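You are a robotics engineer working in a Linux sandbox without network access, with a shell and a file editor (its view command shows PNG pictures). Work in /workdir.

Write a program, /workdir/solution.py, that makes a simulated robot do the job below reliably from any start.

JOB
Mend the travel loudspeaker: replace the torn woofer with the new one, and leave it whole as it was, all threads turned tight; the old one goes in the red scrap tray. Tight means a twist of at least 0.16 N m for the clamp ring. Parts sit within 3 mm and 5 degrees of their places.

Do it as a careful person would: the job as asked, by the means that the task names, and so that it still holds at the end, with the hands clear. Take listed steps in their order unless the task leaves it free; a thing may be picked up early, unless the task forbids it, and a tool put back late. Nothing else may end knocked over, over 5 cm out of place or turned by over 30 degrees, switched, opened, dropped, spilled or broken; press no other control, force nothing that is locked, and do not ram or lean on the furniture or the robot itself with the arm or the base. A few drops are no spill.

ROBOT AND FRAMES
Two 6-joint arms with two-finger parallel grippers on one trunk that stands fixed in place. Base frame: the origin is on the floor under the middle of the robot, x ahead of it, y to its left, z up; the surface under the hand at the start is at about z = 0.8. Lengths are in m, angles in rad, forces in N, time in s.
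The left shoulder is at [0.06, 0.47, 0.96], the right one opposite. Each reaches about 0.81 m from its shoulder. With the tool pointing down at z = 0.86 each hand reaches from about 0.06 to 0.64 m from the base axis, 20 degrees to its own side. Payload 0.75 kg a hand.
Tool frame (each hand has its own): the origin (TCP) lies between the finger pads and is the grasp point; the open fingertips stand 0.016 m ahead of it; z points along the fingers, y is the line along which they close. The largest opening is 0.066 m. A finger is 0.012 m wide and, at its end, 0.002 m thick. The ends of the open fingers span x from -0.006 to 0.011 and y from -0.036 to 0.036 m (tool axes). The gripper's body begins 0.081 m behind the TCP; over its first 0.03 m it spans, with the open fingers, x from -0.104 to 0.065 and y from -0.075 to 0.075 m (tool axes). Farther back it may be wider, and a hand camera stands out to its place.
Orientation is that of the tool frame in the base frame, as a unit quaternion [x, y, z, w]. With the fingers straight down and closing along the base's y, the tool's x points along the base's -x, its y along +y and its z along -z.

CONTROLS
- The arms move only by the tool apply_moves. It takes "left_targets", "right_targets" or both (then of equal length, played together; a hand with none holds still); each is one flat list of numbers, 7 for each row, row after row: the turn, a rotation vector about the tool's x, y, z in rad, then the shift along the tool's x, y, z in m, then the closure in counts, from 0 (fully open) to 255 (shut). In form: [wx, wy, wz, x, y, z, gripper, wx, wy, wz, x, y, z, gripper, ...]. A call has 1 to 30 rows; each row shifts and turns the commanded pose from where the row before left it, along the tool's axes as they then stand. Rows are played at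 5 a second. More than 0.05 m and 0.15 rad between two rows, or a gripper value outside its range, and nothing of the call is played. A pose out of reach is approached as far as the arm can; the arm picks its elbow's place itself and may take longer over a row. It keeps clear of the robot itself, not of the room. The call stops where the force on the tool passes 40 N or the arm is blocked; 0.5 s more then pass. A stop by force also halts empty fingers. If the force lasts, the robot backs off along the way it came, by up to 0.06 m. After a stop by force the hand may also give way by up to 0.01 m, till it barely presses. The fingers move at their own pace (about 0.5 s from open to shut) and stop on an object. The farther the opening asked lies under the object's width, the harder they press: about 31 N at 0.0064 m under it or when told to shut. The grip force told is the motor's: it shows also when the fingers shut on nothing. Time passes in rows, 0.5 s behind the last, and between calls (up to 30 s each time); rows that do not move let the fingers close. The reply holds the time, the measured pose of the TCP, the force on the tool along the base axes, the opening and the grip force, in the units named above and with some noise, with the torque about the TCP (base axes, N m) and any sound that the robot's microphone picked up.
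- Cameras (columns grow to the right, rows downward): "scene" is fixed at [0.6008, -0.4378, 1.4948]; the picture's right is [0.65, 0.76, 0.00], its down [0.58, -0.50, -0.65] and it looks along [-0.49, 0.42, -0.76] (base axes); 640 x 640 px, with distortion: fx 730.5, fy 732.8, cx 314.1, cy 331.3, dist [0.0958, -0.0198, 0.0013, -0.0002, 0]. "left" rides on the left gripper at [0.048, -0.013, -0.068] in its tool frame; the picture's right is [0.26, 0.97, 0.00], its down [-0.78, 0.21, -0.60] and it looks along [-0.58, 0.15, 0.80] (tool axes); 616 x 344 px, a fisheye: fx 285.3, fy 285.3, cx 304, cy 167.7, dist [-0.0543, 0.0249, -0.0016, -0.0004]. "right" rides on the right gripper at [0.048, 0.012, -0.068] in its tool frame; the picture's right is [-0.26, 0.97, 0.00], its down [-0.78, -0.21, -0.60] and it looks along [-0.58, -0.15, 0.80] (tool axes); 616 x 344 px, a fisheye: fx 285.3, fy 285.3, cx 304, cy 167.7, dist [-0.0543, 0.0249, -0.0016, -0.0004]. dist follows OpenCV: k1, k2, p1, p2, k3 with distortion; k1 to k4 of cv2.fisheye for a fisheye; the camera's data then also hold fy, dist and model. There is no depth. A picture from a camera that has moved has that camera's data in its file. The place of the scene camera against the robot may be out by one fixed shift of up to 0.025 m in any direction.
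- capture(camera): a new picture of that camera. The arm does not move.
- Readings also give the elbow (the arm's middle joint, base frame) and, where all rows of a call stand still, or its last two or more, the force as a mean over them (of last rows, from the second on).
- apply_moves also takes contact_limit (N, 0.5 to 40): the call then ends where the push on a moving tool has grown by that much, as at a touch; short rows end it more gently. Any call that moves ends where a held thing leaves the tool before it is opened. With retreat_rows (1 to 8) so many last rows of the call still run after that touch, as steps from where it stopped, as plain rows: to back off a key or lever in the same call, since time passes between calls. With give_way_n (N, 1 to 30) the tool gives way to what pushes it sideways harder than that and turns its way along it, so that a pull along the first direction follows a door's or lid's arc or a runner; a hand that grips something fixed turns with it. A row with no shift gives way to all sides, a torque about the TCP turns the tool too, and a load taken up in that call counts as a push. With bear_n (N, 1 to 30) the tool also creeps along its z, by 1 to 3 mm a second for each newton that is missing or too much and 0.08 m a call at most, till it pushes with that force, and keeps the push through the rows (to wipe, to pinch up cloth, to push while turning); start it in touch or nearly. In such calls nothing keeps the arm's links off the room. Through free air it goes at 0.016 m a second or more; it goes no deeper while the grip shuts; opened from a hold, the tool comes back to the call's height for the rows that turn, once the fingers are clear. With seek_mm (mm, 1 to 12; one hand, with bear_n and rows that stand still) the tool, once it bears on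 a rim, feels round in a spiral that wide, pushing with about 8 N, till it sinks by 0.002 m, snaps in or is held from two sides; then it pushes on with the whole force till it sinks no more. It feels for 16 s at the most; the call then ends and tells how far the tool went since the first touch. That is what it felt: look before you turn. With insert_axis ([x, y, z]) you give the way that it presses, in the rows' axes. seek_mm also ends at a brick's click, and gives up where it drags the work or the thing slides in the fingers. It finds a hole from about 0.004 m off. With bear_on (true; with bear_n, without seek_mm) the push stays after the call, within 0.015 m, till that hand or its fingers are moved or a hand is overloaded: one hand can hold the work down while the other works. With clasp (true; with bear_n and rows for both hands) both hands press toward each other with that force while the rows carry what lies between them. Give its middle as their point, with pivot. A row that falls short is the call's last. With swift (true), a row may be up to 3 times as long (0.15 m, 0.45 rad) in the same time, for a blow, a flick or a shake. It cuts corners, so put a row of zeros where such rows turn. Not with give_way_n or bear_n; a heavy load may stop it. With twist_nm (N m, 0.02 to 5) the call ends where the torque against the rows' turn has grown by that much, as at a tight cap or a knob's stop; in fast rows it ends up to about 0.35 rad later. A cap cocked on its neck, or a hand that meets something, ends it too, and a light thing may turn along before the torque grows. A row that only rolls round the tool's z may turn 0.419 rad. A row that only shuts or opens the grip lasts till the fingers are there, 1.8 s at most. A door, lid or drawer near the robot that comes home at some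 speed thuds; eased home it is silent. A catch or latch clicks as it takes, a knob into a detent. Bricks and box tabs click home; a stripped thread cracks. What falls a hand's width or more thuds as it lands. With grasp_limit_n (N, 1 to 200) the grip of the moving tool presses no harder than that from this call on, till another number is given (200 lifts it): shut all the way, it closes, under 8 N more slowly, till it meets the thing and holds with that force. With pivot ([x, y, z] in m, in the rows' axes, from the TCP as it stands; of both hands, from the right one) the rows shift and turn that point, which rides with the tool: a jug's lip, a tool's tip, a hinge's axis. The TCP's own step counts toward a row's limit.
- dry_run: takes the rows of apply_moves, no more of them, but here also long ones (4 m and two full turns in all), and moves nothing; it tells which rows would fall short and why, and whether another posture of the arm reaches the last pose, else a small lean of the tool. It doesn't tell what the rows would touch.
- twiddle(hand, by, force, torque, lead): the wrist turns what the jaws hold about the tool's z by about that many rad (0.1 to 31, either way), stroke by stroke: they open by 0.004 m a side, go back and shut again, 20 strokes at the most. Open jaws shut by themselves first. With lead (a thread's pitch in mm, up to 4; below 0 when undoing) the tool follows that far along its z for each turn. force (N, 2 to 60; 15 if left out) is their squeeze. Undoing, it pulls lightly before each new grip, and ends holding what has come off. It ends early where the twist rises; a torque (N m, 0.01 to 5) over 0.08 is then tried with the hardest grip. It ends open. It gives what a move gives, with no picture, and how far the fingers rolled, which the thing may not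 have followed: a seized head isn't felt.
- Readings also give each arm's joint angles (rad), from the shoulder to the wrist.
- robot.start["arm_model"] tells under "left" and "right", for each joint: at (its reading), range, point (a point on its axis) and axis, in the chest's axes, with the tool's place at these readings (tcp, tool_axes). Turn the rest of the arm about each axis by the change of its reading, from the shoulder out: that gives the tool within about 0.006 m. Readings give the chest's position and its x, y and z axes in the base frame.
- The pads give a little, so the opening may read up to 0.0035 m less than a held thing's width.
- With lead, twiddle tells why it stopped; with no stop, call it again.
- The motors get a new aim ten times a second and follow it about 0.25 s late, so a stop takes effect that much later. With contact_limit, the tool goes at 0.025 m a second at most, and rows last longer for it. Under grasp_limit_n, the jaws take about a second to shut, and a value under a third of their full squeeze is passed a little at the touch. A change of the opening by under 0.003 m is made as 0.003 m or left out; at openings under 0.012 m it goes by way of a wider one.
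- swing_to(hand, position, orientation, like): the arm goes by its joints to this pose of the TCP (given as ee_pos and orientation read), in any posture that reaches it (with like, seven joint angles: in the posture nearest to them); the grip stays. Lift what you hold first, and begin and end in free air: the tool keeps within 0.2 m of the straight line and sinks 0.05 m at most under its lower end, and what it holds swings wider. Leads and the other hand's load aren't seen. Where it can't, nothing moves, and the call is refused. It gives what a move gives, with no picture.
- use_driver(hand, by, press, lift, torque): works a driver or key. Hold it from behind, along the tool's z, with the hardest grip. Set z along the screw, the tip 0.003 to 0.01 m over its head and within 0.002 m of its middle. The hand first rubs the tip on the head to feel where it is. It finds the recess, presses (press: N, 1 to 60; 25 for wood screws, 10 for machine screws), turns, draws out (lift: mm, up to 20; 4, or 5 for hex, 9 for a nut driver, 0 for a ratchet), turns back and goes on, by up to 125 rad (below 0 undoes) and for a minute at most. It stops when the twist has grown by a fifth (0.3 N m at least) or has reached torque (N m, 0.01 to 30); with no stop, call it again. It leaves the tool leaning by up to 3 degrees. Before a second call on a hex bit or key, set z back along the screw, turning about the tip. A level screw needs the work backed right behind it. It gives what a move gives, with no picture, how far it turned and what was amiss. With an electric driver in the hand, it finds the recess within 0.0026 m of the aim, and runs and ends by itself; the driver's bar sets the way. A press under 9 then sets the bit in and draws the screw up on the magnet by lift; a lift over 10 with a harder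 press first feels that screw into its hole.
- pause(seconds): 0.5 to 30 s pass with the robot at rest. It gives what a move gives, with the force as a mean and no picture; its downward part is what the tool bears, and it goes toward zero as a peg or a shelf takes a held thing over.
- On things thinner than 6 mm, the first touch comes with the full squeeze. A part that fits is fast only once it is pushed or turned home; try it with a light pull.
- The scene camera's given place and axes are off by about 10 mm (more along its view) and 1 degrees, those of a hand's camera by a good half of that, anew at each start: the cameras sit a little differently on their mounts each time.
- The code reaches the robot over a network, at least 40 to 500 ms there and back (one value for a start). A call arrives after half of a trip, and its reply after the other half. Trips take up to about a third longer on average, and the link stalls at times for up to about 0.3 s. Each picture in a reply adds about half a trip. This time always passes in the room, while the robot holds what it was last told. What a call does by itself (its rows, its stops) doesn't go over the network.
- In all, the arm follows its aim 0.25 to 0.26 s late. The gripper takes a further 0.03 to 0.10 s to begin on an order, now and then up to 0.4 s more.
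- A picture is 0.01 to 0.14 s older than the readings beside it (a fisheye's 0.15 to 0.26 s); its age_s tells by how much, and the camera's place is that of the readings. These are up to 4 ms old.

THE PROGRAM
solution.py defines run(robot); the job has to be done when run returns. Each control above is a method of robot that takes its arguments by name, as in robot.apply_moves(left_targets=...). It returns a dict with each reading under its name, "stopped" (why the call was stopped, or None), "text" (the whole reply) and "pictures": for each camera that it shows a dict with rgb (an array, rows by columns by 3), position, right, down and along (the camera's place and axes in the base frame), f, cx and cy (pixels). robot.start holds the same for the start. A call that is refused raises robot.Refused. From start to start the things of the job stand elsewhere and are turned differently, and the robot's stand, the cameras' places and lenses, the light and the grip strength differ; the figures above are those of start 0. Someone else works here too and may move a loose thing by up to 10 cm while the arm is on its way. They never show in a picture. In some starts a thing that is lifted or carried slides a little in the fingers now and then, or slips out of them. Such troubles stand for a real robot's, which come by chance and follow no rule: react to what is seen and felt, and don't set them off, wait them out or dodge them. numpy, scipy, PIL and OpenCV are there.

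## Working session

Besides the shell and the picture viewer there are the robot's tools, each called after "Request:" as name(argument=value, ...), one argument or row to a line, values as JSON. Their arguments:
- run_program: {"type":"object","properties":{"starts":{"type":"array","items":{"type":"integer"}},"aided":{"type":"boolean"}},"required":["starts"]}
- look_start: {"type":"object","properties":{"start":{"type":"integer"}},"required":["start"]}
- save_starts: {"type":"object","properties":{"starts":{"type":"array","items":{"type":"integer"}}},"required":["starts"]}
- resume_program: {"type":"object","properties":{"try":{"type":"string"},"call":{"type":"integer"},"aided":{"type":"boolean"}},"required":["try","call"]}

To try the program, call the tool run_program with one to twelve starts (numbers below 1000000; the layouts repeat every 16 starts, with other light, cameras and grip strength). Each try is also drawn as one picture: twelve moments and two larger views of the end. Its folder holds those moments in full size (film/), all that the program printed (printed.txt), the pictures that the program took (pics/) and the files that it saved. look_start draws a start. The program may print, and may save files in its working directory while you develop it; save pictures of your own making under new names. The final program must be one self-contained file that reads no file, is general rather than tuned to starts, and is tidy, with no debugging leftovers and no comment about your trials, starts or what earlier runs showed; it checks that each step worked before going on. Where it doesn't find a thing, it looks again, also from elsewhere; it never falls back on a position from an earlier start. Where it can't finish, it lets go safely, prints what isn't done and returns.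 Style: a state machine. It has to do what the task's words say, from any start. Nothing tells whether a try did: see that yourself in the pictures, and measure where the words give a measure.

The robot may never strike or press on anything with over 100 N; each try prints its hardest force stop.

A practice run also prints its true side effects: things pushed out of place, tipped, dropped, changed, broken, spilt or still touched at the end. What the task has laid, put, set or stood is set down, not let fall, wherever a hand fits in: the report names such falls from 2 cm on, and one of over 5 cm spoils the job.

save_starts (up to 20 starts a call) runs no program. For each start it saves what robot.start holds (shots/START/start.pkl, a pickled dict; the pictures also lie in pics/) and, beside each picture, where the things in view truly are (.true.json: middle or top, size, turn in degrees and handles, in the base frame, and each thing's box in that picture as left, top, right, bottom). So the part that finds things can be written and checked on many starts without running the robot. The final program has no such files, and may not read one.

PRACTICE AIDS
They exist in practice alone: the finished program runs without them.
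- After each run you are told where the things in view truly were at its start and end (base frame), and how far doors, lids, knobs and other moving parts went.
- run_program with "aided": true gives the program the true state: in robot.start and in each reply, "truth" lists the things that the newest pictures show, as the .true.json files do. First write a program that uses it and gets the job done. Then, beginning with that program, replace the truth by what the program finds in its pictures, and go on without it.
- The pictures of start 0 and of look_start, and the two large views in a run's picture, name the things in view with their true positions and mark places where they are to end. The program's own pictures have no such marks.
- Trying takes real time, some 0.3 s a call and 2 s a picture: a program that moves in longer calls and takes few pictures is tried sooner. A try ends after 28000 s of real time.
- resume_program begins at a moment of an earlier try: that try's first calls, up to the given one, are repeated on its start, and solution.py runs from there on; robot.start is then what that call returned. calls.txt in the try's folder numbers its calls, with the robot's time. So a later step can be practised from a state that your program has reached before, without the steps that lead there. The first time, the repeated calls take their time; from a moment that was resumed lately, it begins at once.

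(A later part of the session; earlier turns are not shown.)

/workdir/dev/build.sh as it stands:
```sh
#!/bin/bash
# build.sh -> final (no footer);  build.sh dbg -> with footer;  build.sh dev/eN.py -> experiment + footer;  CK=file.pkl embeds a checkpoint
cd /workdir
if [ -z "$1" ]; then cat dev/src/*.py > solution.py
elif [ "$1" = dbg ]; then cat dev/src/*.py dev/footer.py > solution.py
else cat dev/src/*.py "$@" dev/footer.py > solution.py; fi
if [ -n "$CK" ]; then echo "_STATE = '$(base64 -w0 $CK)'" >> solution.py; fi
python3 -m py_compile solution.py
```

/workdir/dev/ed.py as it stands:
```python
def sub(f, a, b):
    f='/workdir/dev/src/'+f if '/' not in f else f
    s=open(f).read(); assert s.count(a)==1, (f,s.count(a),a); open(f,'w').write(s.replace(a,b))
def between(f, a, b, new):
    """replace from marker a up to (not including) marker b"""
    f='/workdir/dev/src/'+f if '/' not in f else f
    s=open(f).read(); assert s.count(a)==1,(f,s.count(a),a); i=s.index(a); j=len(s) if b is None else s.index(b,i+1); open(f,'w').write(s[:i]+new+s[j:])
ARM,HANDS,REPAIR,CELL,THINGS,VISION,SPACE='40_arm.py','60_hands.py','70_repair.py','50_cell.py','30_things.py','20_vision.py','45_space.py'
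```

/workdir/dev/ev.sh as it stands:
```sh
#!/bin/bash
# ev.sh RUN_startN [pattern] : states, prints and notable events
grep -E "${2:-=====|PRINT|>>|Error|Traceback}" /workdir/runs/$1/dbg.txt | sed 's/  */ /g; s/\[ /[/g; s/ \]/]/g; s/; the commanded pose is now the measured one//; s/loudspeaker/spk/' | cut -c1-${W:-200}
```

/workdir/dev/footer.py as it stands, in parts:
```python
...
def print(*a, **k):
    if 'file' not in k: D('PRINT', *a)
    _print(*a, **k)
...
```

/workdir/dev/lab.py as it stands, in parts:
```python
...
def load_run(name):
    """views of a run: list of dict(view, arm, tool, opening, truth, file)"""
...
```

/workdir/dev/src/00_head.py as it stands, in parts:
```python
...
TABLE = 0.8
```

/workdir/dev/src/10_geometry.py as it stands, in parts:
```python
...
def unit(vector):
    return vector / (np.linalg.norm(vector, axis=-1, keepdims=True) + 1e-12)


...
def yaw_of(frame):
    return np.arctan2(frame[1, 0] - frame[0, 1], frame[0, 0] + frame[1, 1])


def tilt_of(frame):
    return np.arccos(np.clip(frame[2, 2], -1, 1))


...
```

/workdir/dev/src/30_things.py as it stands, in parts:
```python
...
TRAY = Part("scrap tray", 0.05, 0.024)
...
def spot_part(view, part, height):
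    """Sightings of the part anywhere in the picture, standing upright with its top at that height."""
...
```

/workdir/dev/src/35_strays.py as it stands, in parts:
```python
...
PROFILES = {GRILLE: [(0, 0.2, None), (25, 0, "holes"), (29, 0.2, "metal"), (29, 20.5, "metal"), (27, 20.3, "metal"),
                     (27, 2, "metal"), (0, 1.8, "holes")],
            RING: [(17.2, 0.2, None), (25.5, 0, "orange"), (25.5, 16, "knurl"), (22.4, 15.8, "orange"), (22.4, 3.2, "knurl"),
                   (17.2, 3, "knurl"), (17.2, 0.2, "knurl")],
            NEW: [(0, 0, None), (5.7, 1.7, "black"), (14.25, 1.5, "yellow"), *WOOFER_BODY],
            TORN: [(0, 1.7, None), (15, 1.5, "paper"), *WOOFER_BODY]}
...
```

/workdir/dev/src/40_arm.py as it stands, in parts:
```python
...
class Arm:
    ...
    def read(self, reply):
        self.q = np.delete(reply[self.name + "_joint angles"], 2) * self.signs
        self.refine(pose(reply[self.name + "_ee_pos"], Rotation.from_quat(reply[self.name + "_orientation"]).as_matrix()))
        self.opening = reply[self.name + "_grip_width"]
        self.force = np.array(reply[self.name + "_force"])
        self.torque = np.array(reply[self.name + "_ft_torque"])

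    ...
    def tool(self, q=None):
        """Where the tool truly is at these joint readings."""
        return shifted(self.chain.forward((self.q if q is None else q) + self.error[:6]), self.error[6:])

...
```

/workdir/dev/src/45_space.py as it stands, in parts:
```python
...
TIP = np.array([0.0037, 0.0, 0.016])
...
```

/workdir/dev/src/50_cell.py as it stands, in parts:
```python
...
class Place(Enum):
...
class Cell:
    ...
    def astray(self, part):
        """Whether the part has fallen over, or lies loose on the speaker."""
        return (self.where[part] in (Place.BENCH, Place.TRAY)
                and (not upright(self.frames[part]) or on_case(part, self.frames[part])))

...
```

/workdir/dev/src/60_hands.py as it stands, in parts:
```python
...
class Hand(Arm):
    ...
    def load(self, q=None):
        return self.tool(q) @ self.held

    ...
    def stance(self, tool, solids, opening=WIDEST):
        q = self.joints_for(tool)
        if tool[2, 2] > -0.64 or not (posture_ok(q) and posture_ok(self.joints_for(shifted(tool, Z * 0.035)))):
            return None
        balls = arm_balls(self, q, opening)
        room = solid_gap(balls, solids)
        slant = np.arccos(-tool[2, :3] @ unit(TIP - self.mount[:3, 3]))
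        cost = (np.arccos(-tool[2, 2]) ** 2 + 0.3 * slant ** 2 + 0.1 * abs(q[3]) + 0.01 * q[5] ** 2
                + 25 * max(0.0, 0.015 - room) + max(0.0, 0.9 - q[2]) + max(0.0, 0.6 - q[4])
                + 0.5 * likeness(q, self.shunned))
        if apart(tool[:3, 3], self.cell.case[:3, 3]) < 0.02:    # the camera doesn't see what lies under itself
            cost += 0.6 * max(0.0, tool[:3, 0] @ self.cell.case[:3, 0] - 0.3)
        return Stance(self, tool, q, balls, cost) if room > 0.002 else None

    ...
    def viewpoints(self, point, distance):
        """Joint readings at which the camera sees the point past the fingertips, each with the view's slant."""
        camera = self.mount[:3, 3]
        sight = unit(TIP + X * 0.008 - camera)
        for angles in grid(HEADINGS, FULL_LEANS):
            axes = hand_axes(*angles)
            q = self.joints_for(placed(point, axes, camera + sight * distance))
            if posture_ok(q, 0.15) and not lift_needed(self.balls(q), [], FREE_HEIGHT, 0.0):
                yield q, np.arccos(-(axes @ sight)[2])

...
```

Request:
run_program(
  starts=[0,6],
  aided=true,
)

```text
start 0: the program crashed; ended at 341 s after 181 calls; force stops 0; side effects: ts torn is still touched; picture: runs/056_start0/film.png
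truly, at the start (base frame, m): travel loudspeaker middle [0.365, -0.234, 0.824], turned -85.0 degrees; new woofer middle [0.265, -0.139, 0.812], turned -158.0 degrees; clamp ring middle [0.362, -0.203, 0.851], turned -85.0 degrees; round grille middle [0.362, -0.203, 0.852], turned -85.0 degrees; torn woofer middle [0.362, -0.203, 0.843], turned -85.0 degrees; red scrap tray top [0.319, 0.005, 0.804], turned -20.0 degrees; scrap tray middle [0.319, 0.005, 0.812], turned -20.0 degrees; index card middle [0.54, 0.115, 0.801], turned 0.0 degrees; screw tray middle [0.55, -0.455, 0.804], turned -90.0 degrees; fault note middle [0.61, -0.03, 0.802], turned -82.0 degrees; rubber stamp middle [0.645, 0.085, 0.833], turned -90.0 degrees; bottom cover middle [0.601, -0.15, 0.802], turned -88.0 degrees
truly, at the end (base frame, m): travel loudspeaker middle [0.352, -0.206, 0.824], turned -81.0 degrees; new woofer middle [0.265, -0.139, 0.812], turned -158.0 degrees; clamp ring middle [0.27, -0.223, 0.808], turned -53.0 degrees; round grille middle [0.44, -0.138, 0.81], turned -120.0 degrees; torn woofer middle [0.317, 0.002, 0.85], turned -61.0 degrees; red scrap tray top [0.319, 0.005, 0.804], turned -20.0 degrees; scrap tray middle [0.319, 0.005, 0.812], turned -20.0 degrees; index card middle [0.54, 0.115, 0.801], turned 0.0 degrees; fault note middle [0.61, -0.03, 0.802], turned -82.0 degrees; bottom cover middle [0.601, -0.15, 0.802], turned -88.0 degrees; rubber stamp middle [0.645, 0.085, 0.833], turned -90.0 degrees; ink pad middle [0.7, 0.145, 0.805], turned -90.0 degrees
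truly, parts that move: glue drying box power key slides from 0 (shut) to 2 (open) mm: -0 at the start, -0 to -0 on the way, -0 at the end
Traceback (most recent call last):
  File "solution.py", line 2435, in run
    try: _run(_Proxy(robot)); D('===== END', TR())
         ~~~~^^^^^^^^^^^^^^^
  File "solution.py", line 2429, in _run
    if '_STATE' not in globals(): return Repair(robot).run()
                                         ~~~~~~~~~~~~~~~~~^^
  File "solution.py", line 1926, in run
    effort[due[0]] += 1 if self.step(due[0]) else 3
                           ~~~~~~~~~^^^^^^^^
  File "solution.py", line 2409, in _step2
    CK(s, state.name); D('=====', state.name, TR()); return _step(s, state)
                                                            ~~~~~^^^^^^^^^^
  File "solution.py", line 1935, in step
    getattr(self, state.name.lower())()
    ~~~~~~~~~~~~~~~~~~~~~~~~~~~~~~~~~^^
  File "solution.py", line 2234, in scrap
    shift = gap(hand.sight(TRAY, 0.03, view), known)[:3]
                ~~~~~~~~~~^^^^^^^^^^^^^^^^^^
  File "solution.py", line 1634, in sight
    if part is TORN or cell.astray(part):
                       ~~~~~~~~~~~^^^^^^
  File "solution.py", line 1342, in astray
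    and (not upright(self.frames[part]) or on_case(part, self.frames[part])))
                                           ~~~~~~~^^^^^^^^^^^^^^^^^^^^^^^^^
  File "solution.py", line 809, in on_case
    return frame[2, 3] - extent(part, frame[:3, 2])[0] > TABLE + 0.028
                         ~~~~~~^^^^^^^^^^^^^^^^^^^^
  File "solution.py", line 795, in extent
    radii, depths = np.array([corner[:2] for corner in PROFILES[part]]).T * 1e-3
                                                       ~~~~~~~~^^^^^^
KeyError: Part(name='scrap tray', radius=0.05, height=0.024, seat=0.0, grip=0.0)

start 6: the program crashed; ended at 316 s after 155 calls; force stops 0; side effects: ts torn is still touched; picture: runs/056_start6/film.png
truly, at the start (base frame, m): travel loudspeaker middle [0.36, -0.162, 0.824], turned -75.0 degrees; new woofer middle [0.262, -0.066, 0.812], turned 167.0 degrees; clamp ring middle [0.352, -0.132, 0.851], turned -75.0 degrees; round grille middle [0.352, -0.132, 0.852], turned -75.0 degrees; torn woofer middle [0.352, -0.132, 0.843], turned -75.0 degrees; red scrap tray top [0.326, 0.034, 0.804], turned 96.0 degrees; scrap tray middle [0.326, 0.034, 0.812], turned 96.0 degrees; screw tray middle [0.55, -0.355, 0.804], turned -90.0 degrees; battery link middle [0.574, -0.389, 0.804], turned -82.0 degrees; index card middle [0.54, 0.215, 0.801], turned 0.0 degrees; fault note middle [0.61, 0.07, 0.802], turned -82.0 degrees; bottom cover middle [0.601, -0.05, 0.802], turned -88.0 degrees; right-channel speaker middle [0.652, -0.342, 0.805], turned -90.0 degrees; rubber stamp middle [0.645, 0.185, 0.833], turned -90.0 degrees; port board middle [0.682, -0.492, 0.817], turned -90.0 degrees; five point driver middle [0.775, -0.331, 0.872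], turned -90.0 degrees
truly, at the end (base frame, m): travel loudspeaker middle [0.36, -0.161, 0.824], turned -74.0 degrees; new woofer middle [0.262, -0.066, 0.812], turned 167.0 degrees; clamp ring middle [0.274, -0.184, 0.808], turned -49.0 degrees; round grille middle [0.395, -0.054, 0.81], turned -90.0 degrees; torn woofer middle [0.326, 0.032, 0.852], turned -120.0 degrees; red scrap tray top [0.326, 0.034, 0.804], turned 96.0 degrees; scrap tray middle [0.326, 0.034, 0.812], turned 96.0 degrees; index card middle [0.54, 0.215, 0.801], turned 0.0 degrees; bottom cover middle [0.601, -0.05, 0.802], turned -88.0 degrees; screw tray middle [0.55, -0.355, 0.804], turned -90.0 degrees
truly, parts that move: laptop lid turns from 0 (shut) to 125 (open) degrees: -0 at the start, -0 to -0 on the way, -0 at the end
solution.py:1487: RuntimeWarning: invalid value encountered in arccos
  cost = (np.arccos(-tool[2, 2]) ** 2 + 0.3 * slant ** 2 + 0.1 * abs(q[3]) + 0.01 * q[5] ** 2
Traceback (most recent call last):
  File "solution.py", line 2435, in run
    try: _run(_Proxy(robot)); D('===== END', TR())
         ~~~~^^^^^^^^^^^^^^^
  File "solution.py", line 2429, in _run
    if '_STATE' not in globals(): return Repair(robot).run()
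                                         ~~~~~~~~~~~~~~~~~^^
  File "solution.py", line 1926, in run
    effort[due[0]] += 1 if self.step(due[0]) else 3
                           ~~~~~~~~~^^^^^^^^
  File "solution.py", line 2409, in _step2
    CK(s, state.name); D('=====', state.name, TR()); return _step(s, state)
                                                            ~~~~~^^^^^^^^^^
  File "solution.py", line 1935, in step
    getattr(self, state.name.lower())()
    ~~~~~~~~~~~~~~~~~~~~~~~~~~~~~~~~~^^
  File "solution.py", line 2234, in scrap
    shift = gap(hand.sight(TRAY, 0.03, view), known)[:3]
                ~~~~~~~~~~^^^^^^^^^^^^^^^^^^
  File "solution.py", line 1634, in sight
    if part is TORN or cell.astray(part):
                       ~~~~~~~~~~~^^^^^^
  File "solution.py", line 1342, in astray
    and (not upright(self.frames[part]) or on_case(part, self.frames[part])))
                                           ~~~~~~~^^^^^^^^^^^^^^^^^^^^^^^^^
  File "solution.py", line 809, in on_case
    return frame[2, 3] - extent(part, frame[:3, 2])[0] > TABLE + 0.028
                         ~~~~~~^^^^^^^^^^^^^^^^^^^^
  File "solution.py", line 795, in extent
    radii, depths = np.array([corner[:2] for corner in PROFILES[part]]).T * 1e-3
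                                                       ~~~~~~~~^^^^^^
KeyError: Part(name='scrap tray', radius=0.05, height=0.024, seat=0.0, grip=0.0)
```

```bash
cd /workdir; cat > /tmp/ed4.py <<'EOF'
exec(open('/workdir/dev/ed.py').read())
sub(CELL, '''        return (self.where[part] in (Place.BENCH, Place.TRAY)
''', '''        return (part in PROFILES and self.where[part] in (Place.BENCH, Place.TRAY)
''')
sub(HANDS, '''        slant = np.arccos(-tool[2, :3] @ unit(TIP - self.mount[:3, 3]))
        cost = (np.arccos(-tool[2, 2]) ** 2 + 0.3 * slant ** 2''', '''        slant = np.arccos(min(-tool[2, :3] @ unit(TIP - self.mount[:3, 3]), 1))
        cost = ((np.pi - tilt_of(tool)) ** 2 + 0.3 * slant ** 2''')
sub(HANDS, "np.arccos(-(axes @ sight)[2])", "np.arccos(min(-(axes @ sight)[2], 1))")
EOF
python3 /tmp/ed4.py; dev/build.sh dbg; W=150 dev/ev.sh 056_start0 "=====|PRINT|>>"; W=150 dev/ev.sh 056_start6 "=====|PRINT|>>"
```

```text
[2 p0 t2] ===== SEARCH spk [365 -234 824] y-85 t0 | grille [362 -203 852] y-85 t0 | ring [362 -203 851] y-85 t0 | torn [362 -203 843] y-85 t0 | new [2
[3 p1 t2] ===== CALIBRATE spk [365 -234 824] y-85 t0 | grille [362 -203 852] y-85 t0 | ring [362 -203 851] y-85 t0 | torn [362 -203 843] y-85 t0 | new
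[19 p7 t49] ===== SEARCH spk [365 -234 824] y-85 t0 | grille [362 -203 852] y-85 t0 | ring [362 -203 851] y-85 t0 | torn [362 -203 843] y-85 t0 | new 
[20 p8 t49] ===== SLIDE spk [365 -234 824] y-85 t0 | grille [362 -203 852] y-85 t0 | ring [362 -203 851] y-85 t0 | torn [362 -203 843] y-85 t0 | new [
[35 p11 t73] ===== PULL_GRILLE spk [353 -211 824] y-85 t0 | grille [350 -181 852] y-86 t0 | ring [350 -181 851] y-85 t0 | torn [350 -181 843] y-85 t0 
[64 p14 t120] >> apply_moves ['heard: pop']
[81 p16 t163] ===== UNSCREW spk [352 -207 824] y-81 t0 | grille [440 -138 810] y-120 t0 | ring [347 -176 851] y-81 t0 | torn [347 -177 843] y-81 t0 | 
[168 p28 t322] ===== SCRAP spk [352 -207 824] y-81 t0 | grille [440 -138 810] y-120 t0 | ring [270 -223 808] y-53 t0 | torn [347 -177 843] y-81 t0 | n
 try: _run(_Proxy(robot)); D('===== END', TR())
 CK(s, state.name); D('=====', state.name, TR()); return _step(s, state)
[2 p0 t2] ===== SEARCH spk [360 -162 824] y-75 t0 | grille [352 -132 852] y-75 t0 | ring [352 -132 851] y-75 t0 | torn [352 -132 843] y-75 t0 | new [2
[3 p1 t2] ===== CALIBRATE spk [360 -162 824] y-75 t0 | grille [352 -132 852] y-75 t0 | ring [352 -132 851] y-75 t0 | torn [352 -132 843] y-75 t0 | new
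[19 p7 t56] ===== PULL_GRILLE spk [360 -162 824] y-75 t0 | grille [352 -132 852] y-75 t0 | ring [352 -132 851] y-75 t0 | torn [352 -132 843] y-75 t0 |
[39 p10 t102] >> apply_moves ['heard: pop']
[55 p12 t132] ===== UNSCREW spk [360 -162 824] y-75 t0 | grille [395 -54 810] y-90 t0 | ring [352 -132 851] y-74 t0 | torn [352 -132 843] y-75 t0 | ne
[141 p24 t294] ===== SCRAP spk [360 -161 824] y-74 t0 | grille [395 -54 810] y-90 t0 | ring [274 -184 808] y-49 t0 | torn [352 -131 843] y-74 t0 | new
 try: _run(_Proxy(robot)); D('===== END', TR())
 CK(s, state.name); D('=====', state.name, TR()); return _step(s, state)
```

Request:
run_program(
  starts=[0,6,7,8],
  aided=true,
)

```text
start 0: the program ran to its end; ended at 878 s after 371 calls; force stops 0; side effects: none; picture: runs/057_start0/film.png
truly, at the start (base frame, m): travel loudspeaker middle [0.365, -0.234, 0.824], turned -85.0 degrees; new woofer middle [0.265, -0.139, 0.812], turned -158.0 degrees; clamp ring middle [0.362, -0.203, 0.851], turned -85.0 degrees; round grille middle [0.362, -0.203, 0.852], turned -85.0 degrees; torn woofer middle [0.362, -0.203, 0.843], turned -85.0 degrees; red scrap tray top [0.319, 0.005, 0.804], turned -20.0 degrees; scrap tray middle [0.319, 0.005, 0.812], turned -20.0 degrees; index card middle [0.54, 0.115, 0.801], turned 0.0 degrees; screw tray middle [0.55, -0.455, 0.804], turned -90.0 degrees; fault note middle [0.61, -0.03, 0.802], turned -82.0 degrees; rubber stamp middle [0.645, 0.085, 0.833], turned -90.0 degrees; bottom cover middle [0.601, -0.15, 0.802], turned -88.0 degrees
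truly, at the end (base frame, m): travel loudspeaker middle [0.354, -0.213, 0.824], turned -85.0 degrees; new woofer middle [0.265, -0.139, 0.812], turned -158.0 degrees; clamp ring middle [0.269, -0.213, 0.808], turned 74.0 degrees; round grille middle [0.439, -0.133, 0.81], turned -117.0 degrees; torn woofer middle [0.325, -0.093, 0.812], turned 15.0 degrees; red scrap tray top [0.319, 0.005, 0.804], turned -20.0 degrees; screw tray middle [0.55, -0.455, 0.804], turned -90.0 degrees; battery link middle [0.574, -0.489, 0.804], turned -82.0 degrees; right-channel speaker middle [0.652, -0.442, 0.805], turned -90.0 degrees; laptop middle [0.613, -0.75, 0.813], turned -90.0 degrees
truly, parts that move: glue drying box power key slides from 0 (shut) to 2 (open) mm: -0 at the start, -0 to -0 on the way, -0 at the end
put the torn woofer in the scrap tray: the scrap tray is not where it was
put the torn woofer in the scrap tray: the torn woofer is not where it was
find a thing: the torn woofer is nowhere to be seen
solution.py:849: RuntimeWarning: invalid value encountered in scalar divide
  return (self.votes[bands, np.arange(len(bands))][inside].mean() - max(0.0, self.votes[1:, halo].mean(1).max())) / abs(self.votes).max()
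find a thing: the torn woofer is nowhere to be seen
find a thing: the torn woofer is nowhere to be seen
find a thing: the torn woofer is nowhere to be seen
find a thing: the torn woofer is nowhere to be seen
Not done: find a thing; put the torn woofer in the scrap tray; put the new woofer in; set the clamp ring on its thread; turn the clamp ring tight; set the grille on; press the grille home; check the work.

start 6: the program ran to its end; ended at 693 s after 394 calls; force stops 0; side effects: none; picture: runs/057_start6/film.png
truly, at the start (base frame, m): travel loudspeaker middle [0.36, -0.162, 0.824], turned -75.0 degrees; new woofer middle [0.262, -0.066, 0.812], turned 167.0 degrees; clamp ring middle [0.352, -0.132, 0.851], turned -75.0 degrees; round grille middle [0.352, -0.132, 0.852], turned -75.0 degrees; torn woofer middle [0.352, -0.132, 0.843], turned -75.0 degrees; red scrap tray top [0.326, 0.034, 0.804], turned 96.0 degrees; scrap tray middle [0.326, 0.034, 0.812], turned 96.0 degrees; screw tray middle [0.55, -0.355, 0.804], turned -90.0 degrees; battery link middle [0.574, -0.389, 0.804], turned -82.0 degrees; index card middle [0.54, 0.215, 0.801], turned 0.0 degrees; fault note middle [0.61, 0.07, 0.802], turned -82.0 degrees; bottom cover middle [0.601, -0.05, 0.802], turned -88.0 degrees; right-channel speaker middle [0.652, -0.342, 0.805], turned -90.0 degrees; rubber stamp middle [0.645, 0.185, 0.833], turned -90.0 degrees; port board middle [0.682, -0.492, 0.817], turned -90.0 degrees; five point driver middle [0.775, -0.331, 0.872], turned -90.0 degrees
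truly, at the end (base frame, m): travel loudspeaker middle [0.357, -0.161, 0.824], turned -76.0 degrees; new woofer middle [0.351, -0.13, 0.843], turned 179.0 degrees; clamp ring middle [0.35, -0.131, 0.851], turned -97.0 degrees; round grille middle [0.35, -0.131, 0.852], turned -77.0 degrees; torn woofer middle [0.327, 0.036, 0.816], turned -60.0 degrees; red scrap tray top [0.326, 0.034, 0.804], turned 96.0 degrees; screw tray middle [0.55, -0.355, 0.804], turned -90.0 degrees; battery link middle [0.574, -0.389, 0.804], turned -82.0 degrees; board screw middle [0.564, -0.328, 0.805], turned -50.0 degrees; board screw middle [0.564, -0.309, 0.805], turned -90.0 degrees; board screw middle [0.58, -0.332, 0.805], turned 30.0 degrees; board screw middle [0.58, -0.313, 0.805], turned -10.0 degrees; laptop middle [0.613, -0.65, 0.813], turned -90.0 degrees; laptop lid middle [0.611, -0.65, 0.802], turned to -0.0 degrees (shut 0.0, open 125.0); index card middle [0.54, 0.215, 0.801], turned 0.0 degrees; port board middle [0.682, -0.492, 0.817], turned -90.0 degrees
truly, parts that move: laptop lid turns from 0 (shut) to 125 (open) degrees: -0 at the start, -0 to -0 on the way, -0 at the end; glue drying box power key slides from 0 (shut) to 2 (open) mm: -0 at the start, -0 to -0 on the way, -0 at the end
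put the new woofer in: the new woofer is not where it was
The loudspeaker is mended.

start 7: the program ran to its end; ended at 1088 s after 444 calls; force stops 0; side effects: none; picture: runs/057_start7/film.png
truly, at the start (base frame, m): travel loudspeaker middle [0.281, -0.079, 0.824], turned -51.0 degrees; new woofer middle [0.247, -0.197, 0.812], turned 12.0 degrees; clamp ring middle [0.261, -0.055, 0.851], turned -51.0 degrees; round grille middle [0.261, -0.055, 0.852], turned -51.0 degrees; torn woofer middle [0.262, -0.055, 0.843], turned -51.0 degrees; red scrap tray top [0.29, 0.14, 0.804], turned -87.0 degrees; scrap tray middle [0.29, 0.14, 0.812], turned -87.0 degrees; index card middle [0.54, 0.165, 0.801], turned 0.0 degrees; fault note middle [0.61, 0.02, 0.802], turned -82.0 degrees; bottom cover middle [0.601, -0.1, 0.802], turned -88.0 degrees; rubber stamp middle [0.645, 0.135, 0.833], turned -90.0 degrees
truly, at the end (base frame, m): travel loudspeaker middle [0.281, -0.079, 0.824], turned -51.0 degrees; new woofer middle [0.212, -0.144, 0.812], turned 59.0 degrees; clamp ring middle [0.386, -0.06, 0.808], turned -15.0 degrees; round grille middle [0.329, 0.013, 0.81], turned -60.0 degrees; torn woofer middle [0.292, 0.139, 0.816], turned -119.0 degrees; red scrap tray top [0.29, 0.14, 0.804], turned -87.0 degrees; screw tray middle [0.55, -0.405, 0.804], turned -90.0 degrees; battery link middle [0.574, -0.439, 0.804], turned -82.0 degrees; board screw middle [0.564, -0.378, 0.805], turned -50.0 degrees; board screw middle [0.564, -0.359, 0.805], turned -90.0 degrees; board screw middle [0.58, -0.382, 0.805], turned 30.0 degrees; board screw middle [0.58, -0.363, 0.805], turned -10.0 degrees; right-channel speaker middle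 [0.652, -0.392, 0.805], turned -90.0 degrees; laptop middle [0.613, -0.7, 0.813], turned -90.0 degrees; port board middle [0.682, -0.542, 0.817], turned -90.0 degrees; scrap tray middle [0.29, 0.14, 0.812], turned -87.0 degrees
truly, parts that move: laptop lid turns from 0 (shut) to 125 (open) degrees: -0 at the start, -0 to -0 on the way, -0 at the end; glue drying box power key slides from 0 (shut) to 2 (open) mm: -0 at the start, -0 to -0 on the way, -0 at the end; glue drying box lid turns from 0 (shut) to 100 (open) degrees: -0 at the start, -0 to -0 on the way, -0 at the end; desk lamp switch slides from 0 (shut) to 2 (open) mm: -0 at the start, -0 to -0 on the way, -0 at the end
put the new woofer in: the new woofer is not where it was
put the new woofer in: the right arm was stopped in row 9 (right hand): the held thing left the tool
solution.py:849: RuntimeWarning: invalid value encountered in scalar divide
  return (self.votes[bands, np.arange(len(bands))][inside].mean() - max(0.0, self.votes[1:, halo].mean(1).max())) / abs(self.votes).max()
find a thing: the new woofer is nowhere to be seen
find a thing: the new woofer is nowhere to be seen
stand a fallen part on the bench: the new woofer is not where it was
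find a thing: the new woofer is nowhere to be seen
stand a fallen part on the bench: the new woofer is not where it was
find a thing: the new woofer is nowhere to be seen
Not done: find a thing; put the new woofer in; set the clamp ring on its thread; turn the clamp ring tight; set the grille on; press the grille home; check the work.

start 8: the program ran to its end; ended at 758 s after 462 calls; force stops 0; side effects: none; picture: runs/057_start8/film.png
truly, at the start (base frame, m): travel loudspeaker middle [0.359, -0.045, 0.824], turned -19.0 degrees; new woofer middle [0.354, -0.183, 0.812], turned 61.0 degrees; clamp ring middle [0.33, -0.035, 0.851], turned -19.0 degrees; round grille middle [0.33, -0.035, 0.852], turned -19.0 degrees; torn woofer middle [0.33, -0.035, 0.843], turned -19.0 degrees; red scrap tray top [0.29, 0.19, 0.804], turned -87.0 degrees; scrap tray middle [0.29, 0.19, 0.812], turned -87.0 degrees; index card middle [0.54, 0.215, 0.801], turned 0.0 degrees; fault note middle [0.61, 0.07, 0.802], turned -82.0 degrees; bottom cover middle [0.601, -0.05, 0.802], turned -88.0 degrees
truly, at the end (base frame, m): travel loudspeaker middle [0.357, -0.046, 0.824], turned -25.0 degrees; new woofer middle [0.33, -0.033, 0.843], turned 71.0 degrees; clamp ring middle [0.329, -0.033, 0.851], turned 51.0 degrees; round grille middle [0.329, -0.033, 0.852], turned -26.0 degrees; torn woofer middle [0.29, 0.19, 0.816], turned -120.0 degrees; red scrap tray top [0.29, 0.19, 0.804], turned -87.0 degrees; screw tray middle [0.55, -0.355, 0.804], turned -90.0 degrees; battery link middle [0.574, -0.389, 0.804], turned -82.0 degrees; board screw middle [0.564, -0.309, 0.805], turned -90.0 degrees; board screw middle [0.58, -0.332, 0.805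], turned 30.0 degrees; board screw middle [0.58, -0.313, 0.805], turned -10.0 degrees; scrap tray middle [0.29, 0.19, 0.812], turned -87.0 degrees; laptop middle [0.613, -0.65, 0.813], turned -90.0 degrees; laptop lid middle [0.611, -0.65, 0.802], turned to -0.0 degrees (shut 0.0, open 125.0); index card middle [0.54, 0.215, 0.801], turned 0.0 degrees; right-channel speaker middle [0.652, -0.342, 0.805], turned -90.0 degrees
truly, parts that move: laptop lid turns from 0 (shut) to 125 (open) degrees: -0 at the start, -0 to -0 on the way, -0 at the end; glue drying box power key slides from 0 (shut) to 2 (open) mm: -0 at the start, -0 to -0 on the way, -0 at the end
put the new woofer in: the new woofer stands elsewhere than planned for
put the new woofer in: the new woofer does not sit right
The loudspeaker is mended.
```

```bash
cd /workdir; W=230 dev/ev.sh 057_start0 "=====|PRINT|>>|learn" | sed -n '/SCRAP/,$p' | head -30 | cut -c1-210; cat dev/pic.py
```

```text
[162 p28 t315] ===== SCRAP spk [354 -213 824] y-85 t0 | grille [439 -133 810] y-117 t0 | ring [269 -213 808] y74 t0 | torn [351 -182 843] y-70 t0 | new [265 -139 812] y-158 t0
[164 p29 t322] learn right 183 1.0 miss [1.9 0.6 0.4 -0. -0.6 -0.1] rest [0.5 0.1 0.1 -0.1 -0.4 -0.1] case [357. -178.7] -84.7 err [2. -0. 0.1 -3.9 -3.1 -2.] [-0.7 1.8 0.]
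[166 p30 t323] learn right 171 1.01 miss [0.4 0. 0.1 -0.1 -0.3 -0.1] rest [0.1 -0. 0. -0.1 -0.2 -0.1] case [356.8 -178.7] -84.7 err [2. -0. 0.2 -3.8 -3.1 -2.] [-0.7 1.8 0.1]
[176 p32 t339] PRINT put the torn woofer in the scrap tray: the scrap tray is not where it was
[179 p32 t342] ===== PUT_DOWN spk [354 -213 824] y-85 t0 | grille [439 -133 810] y-117 t0 | ring [269 -213 808] y74 t0 | torn [353 -3 851] y-45 t0 | new [265 -139 812] y-158 t0
[189 p33 t358] ===== SEARCH spk [354 -213 824] y-85 t0 | grille [439 -133 810] y-117 t0 | ring [269 -213 808] y74 t0 | torn [325 -93 812] y15 t0 | new [265 -139 812] y-158 t0
[192 p34 t369] ===== SCRAP spk [354 -213 824] y-85 t0 | grille [439 -133 810] y-117 t0 | ring [269 -213 808] y74 t0 | torn [325 -93 812] y15 t0 | new [265 -139 812] y-158 t0
[195 p35 t379] PRINT put the torn woofer in the scrap tray: the torn woofer is not where it was
[199 p35 t384] ===== SEARCH spk [354 -213 824] y-85 t0 | grille [439 -133 810] y-117 t0 | ring [269 -213 808] y74 t0 | torn [325 -93 812] y15 t0 | new [265 -139 812] y-158 t0
[205 p38 t402] learn right 121 1.02 miss [-0.9 1. 0. 0.3 -0. 0.1] rest [-0. 0.1 0. 0.2 0. -0.] case [355.9 -178.1] -84.6 err [2. -0. 0.1 -3.9 -3. -2.] [-0.7 1.8 0.]
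[207 p39 t406] learn right 118 1.04 miss [0.7 0.1 -0.6 0.1 -0.1 0.1] rest [0.2 0. -0.2 0. -0. 0.1] case [356.1 -178.2] -84.6 err [2. -0.1 0.1 -3.9 -2.8 -2.] [-0.7 1.8 -0.5]
[211 p41 t414] learn right 209 1.02 miss [0.3 0.2 0.2 0.3 -0.3 -0.] rest [0.1 0. 0.1 0.2 -0.3 0.] case [356. -178.4] -84.6 err [2. -0. 0.1 -3.9 -2.8 -2.1] [-0.7 1.8 -0.4]
[213 p42 t419] learn right 162 1.03 miss [-1. -0.4 -0.7 0.1 0.1 0.] rest [-0.2 -0.1 -0.2 0.1 -0. 0.] case [356.3 -178.4] -84.6 err [2. 0. -0.1 -4. -2.7 -2.1] [-0.7 1.8 -0.7]
[225 p47 t454] learn right 224 1.01 miss [-0.7 -0.3 -0.2 0.1 0.2 -0.1] rest [-0.2 -0.1 0. 0.1 0.2 -0.] case [356.4 -178.4] -84.6 err [2. 0. -0.1 -4. -2.7 -2.1] [-0.7 1.9 -0.6]
[227 p48 t458] learn right 133 1.02 miss [0.7 0.3 0.2 -0. -0.3 -0.1] rest [0.3 0.1 0. -0.1 -0.2 -0.1] case [356.4 -178.3] -84.6 err [2. 0.1 -0.1 -4. -2.7 -2.2] [-0.7 1.8 -0.7]
[229 p49 t463] learn right 140 1.01 miss [0.2 -0. 0.3 0.1 -0.1 -0.1] rest [0.1 -0. 0.2 0.1 -0.1 -0.] case [356.4 -178.3] -84.6 err [2. 0.1 -0.1 -4. -2.7 -2.2] [-0.7 1.8 -0.7]
[231 p50 t466] learn right 121 1.04 miss [0.6 0.3 -0.2 0.5 -0.4 0.1] rest [0.1 0.2 0. 0.4 -0.3 0.1] case [356.4 -178.4] -84.6 err [2. 0.1 -0.2 -3.9 -2.5 -2.2] [-0.7 1.8 -0.6]
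[238 p53 t488] PRINT find a thing: the torn woofer is nowhere to be seen
[242 p53 t494] ===== SEARCH spk [354 -213 824] y-85 t0 | grille [439 -133 810] y-117 t0 | ring [269 -213 808] y74 t0 | torn [325 -93 812] y15 t0 | new [265 -139 812] y-158 t0
[249 p56 t519] learn right 132 1.02 miss [-0.6 -0.4 0.2 -0.1 0.2 -0.] rest [-0.1 -0. 0.1 -0. 0.2 -0.] case [355.9 -178.7] -84.6 err [2. 0.1 -0.2 -3.9 -2.5 -2.2] [-0.7 1.8 -0.7]
[251 p57 t522] learn right 117 1.04 miss [0.3 0.1 -0.3 -0.2 0.2 0.1] rest [0.1 -0. -0.2 -0.1 0.2 0.1] case [356.2 -178.6] -84.6 err [2. 0.1 -0.2 -4. -2.5 -2.2] [-0.7 1.8 -0.9]
[270 p65 t581] PRINT find a thing: the torn woofer is nowhere to be seen
[274 p65 t587] ===== SEARCH spk [354 -213 824] y-85 t0 | grille [439 -133 810] y-117 t0 | ring [269 -213 808] y74 t0 | torn [325 -93 812] y15 t0 | new [265 -139 812] y-158 t0
[281 p68 t611] learn right 132 1.02 miss [-0.3 -0.3 0.1 -0.1 -0. -0.1] rest [0. -0. 0.1 -0. -0. 0.] case [355.9 -178.8] -84.6 err [2. 0.1 -0.2 -3.9 -2.5 -2.2] [-0.7 1.8 -0.9]
[283 p69 t614] learn right 117 1.04 miss [0. -0. -0.1 -0.1 0.2 0.1] rest [-0. -0.1 -0.1 -0.1 0.2 0.1] case [356.2 -178.7] -84.6 err [2. 0.1 -0.2 -4. -2.5 -2.1] [-0.7 1.8 -1.]
[302 p77 t673] PRINT find a thing: the torn woofer is nowhere to be seen
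[306 p77 t679] ===== SEARCH spk [354 -213 824] y-85 t0 | grille [439 -133 810] y-117 t0 | ring [269 -213 808] y74 t0 | torn [325 -93 812] y15 t0 | new [265 -139 812] y-158 t0
[313 p80 t704] learn right 121 1.03 miss [0.3 0.4 0.1 0. -0.1 -0.1] rest [0. 0. 0.1 0. -0.1 0.] case [356.3 -178.4] -84.6 err [2. 0.1 -0.2 -4. -2.5 -2.1] [-0.7 1.8 -1.]
[315 p81 t708] learn right 113 1.05 miss [-0.3 -0.4 -0.1 -0.2 0.2 0.1] rest [-0.1 -0.2 -0.1 -0.1 0.1 0.] case [356.3 -178.4] -84.6 err [2. 0.1 -0.2 -4. -2.6 -2.2] [-0.7 1.8 -1.1]
[334 p89 t769] PRINT find a thing: the torn woofer is nowhere to be seen
# pic.py RUN p1 p2 ... : montage of hand pictures (by picture number), with the case fit drawn if -f
exec(open('/workdir/dev/lab.py').read())
args=[a for a in sys.argv[2:] if a[0]!='-']; V={v['pic']:v for v in load_run(sys.argv[1])}; ims=[]
for p in map(int,args):
    v=V[p]['view']; im=bgr(v)
    if '-f' in sys.argv:
        s=fit_outline(v,search_case(v,case_outline(RING),true_case(V[p]['truth']),0.01,0.01,0.1),case_outline(RING),spread(.01,.005,2,6))
        if s:
            c=case_outline(RING)(v,s.frame)[0]
            for u in v.pixels(apply(s.frame,c.points)): cv2.circle(im,tuple(np.round(u).astype(int).tolist()),1,(255,0,255),-1)
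            for u in edge_matches(v,s.frame,c,2.5)[2]: cv2.circle(im,tuple(np.round(u).astype(int).tolist()),1,(0,255,0),-1)
            print(p,s.support,round(s.share,2))
    cv2.putText(im,f'p{p}',(5,18),0,.6,(0,255,255),2); ims.append(im)
while len(ims)%2 and len(ims)>1: ims.append(0*ims[0])
cv2.imwrite('/tmp/m.png',np.vstack([np.hstack(ims[i:i+2]) for i in range(0,len(ims),2)]))
```

```bash
cd /workdir; python3 dev/pic.py 057_start0 32 34 35 36
```

```text
(no output)
```

View /tmp/m.png

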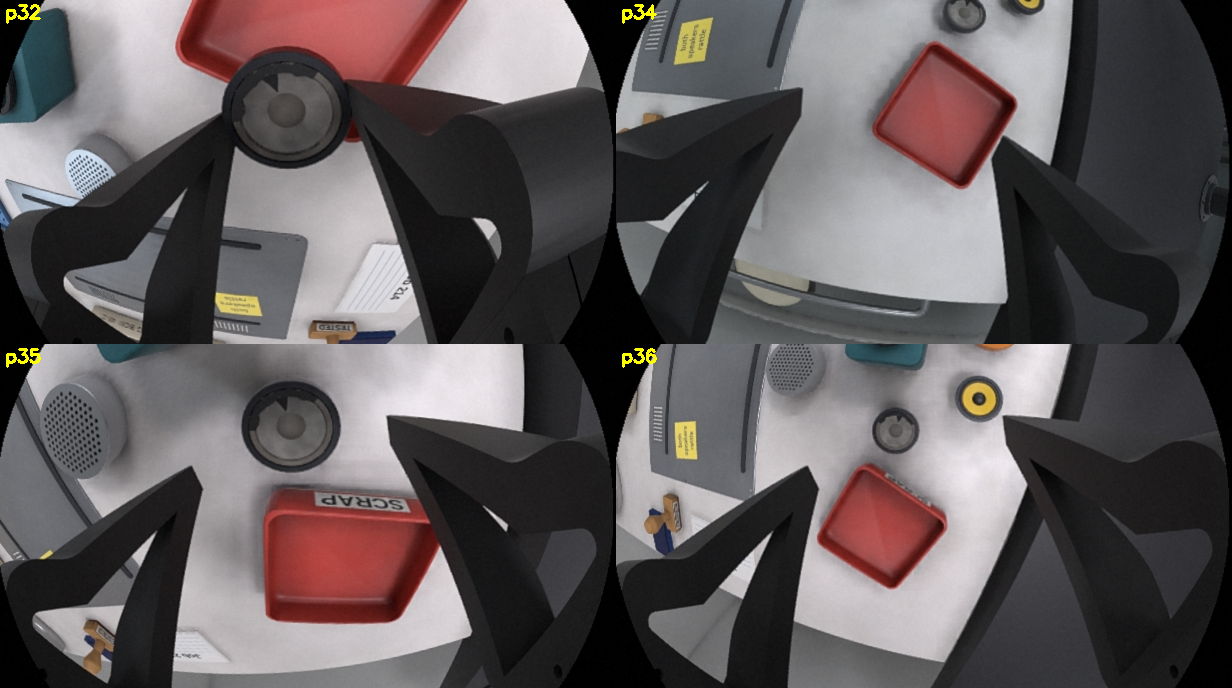

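```bash
cd /workdir; cat > dev/ck.py <<'EOF'
# loadck(path) -> Repair object of a checkpoint (offline)
exec(open('/workdir/dev/bench.py').read())
class _U(pickle.Unpickler):
    def persistent_load(s,k): return None if k=='robot' else globals()[k]
def loadck(p): return _U(open(glob.glob('/workdir/runs/'+p+'*')[0],'rb')).load()[0]
EOF
cat > /tmp/t.py <<'EOF'
exec(open('/workdir/dev/ck.py').read())
for c in ('0019','0020','0162'):
    r=loadck('057_start0/ck_'+c); print(c,{p.name:(r.cell.where[p].name,f[:3,3].round(3).tolist(),round(np.degrees(yaw_of(f)))) for p,f in r.cell.frames.items()})
for p in load_run('057_start0')[:30]:
    s=spot_part(p['view'],TRAY,TABLE+TRAY.height)
    if s: print(p['pic'],s[0].frame[:3,3].round(3).tolist(),s[0].support,round(s[0].share,2))
EOF
python3 /tmp/t.py; ls runs/057_start0/pics | head -12
```

```text
0019 {'new woofer': ('BENCH', [0.271, -0.137, 0.825], 0)}
0020 {'new woofer': ('BENCH', [0.271, -0.137, 0.825], 0), 'scrap tray': ('BENCH', [0.323, 0.006, 0.824], -20)}
0162 {'new woofer': ('BENCH', [0.271, -0.137, 0.825], 0), 'scrap tray': ('BENCH', [0.358, 0.001, 0.824], -19), 'grille': ('BENCH', [0.443, -0.132, 0.82], -120), 'clamp ring': ('BENCH', [0.278, -0.21, 0.816], -30)}
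25 [0.322, 0.013, 0.824] 156 0.95
26 [0.322, 0.014, 0.824] 147 0.9
27 [0.323, 0.014, 0.823] 143 0.87
28 [0.358, 0.001, 0.825] 67 0.79
34 [0.323, 0.007, 0.823] 164 1.0
35 [0.322, 0.011, 0.823] 126 0.77
36 [0.322, 0.012, 0.824] 137 0.84
38 [0.32, 0.013, 0.823] 93 0.85
000_left.json
000_left.png
000_right.json
000_right.png
000_scene.json
000_scene.png
003_scene.json
003_scene.png
007_left.json
007_left.png
011_left.json
011_left.png
```

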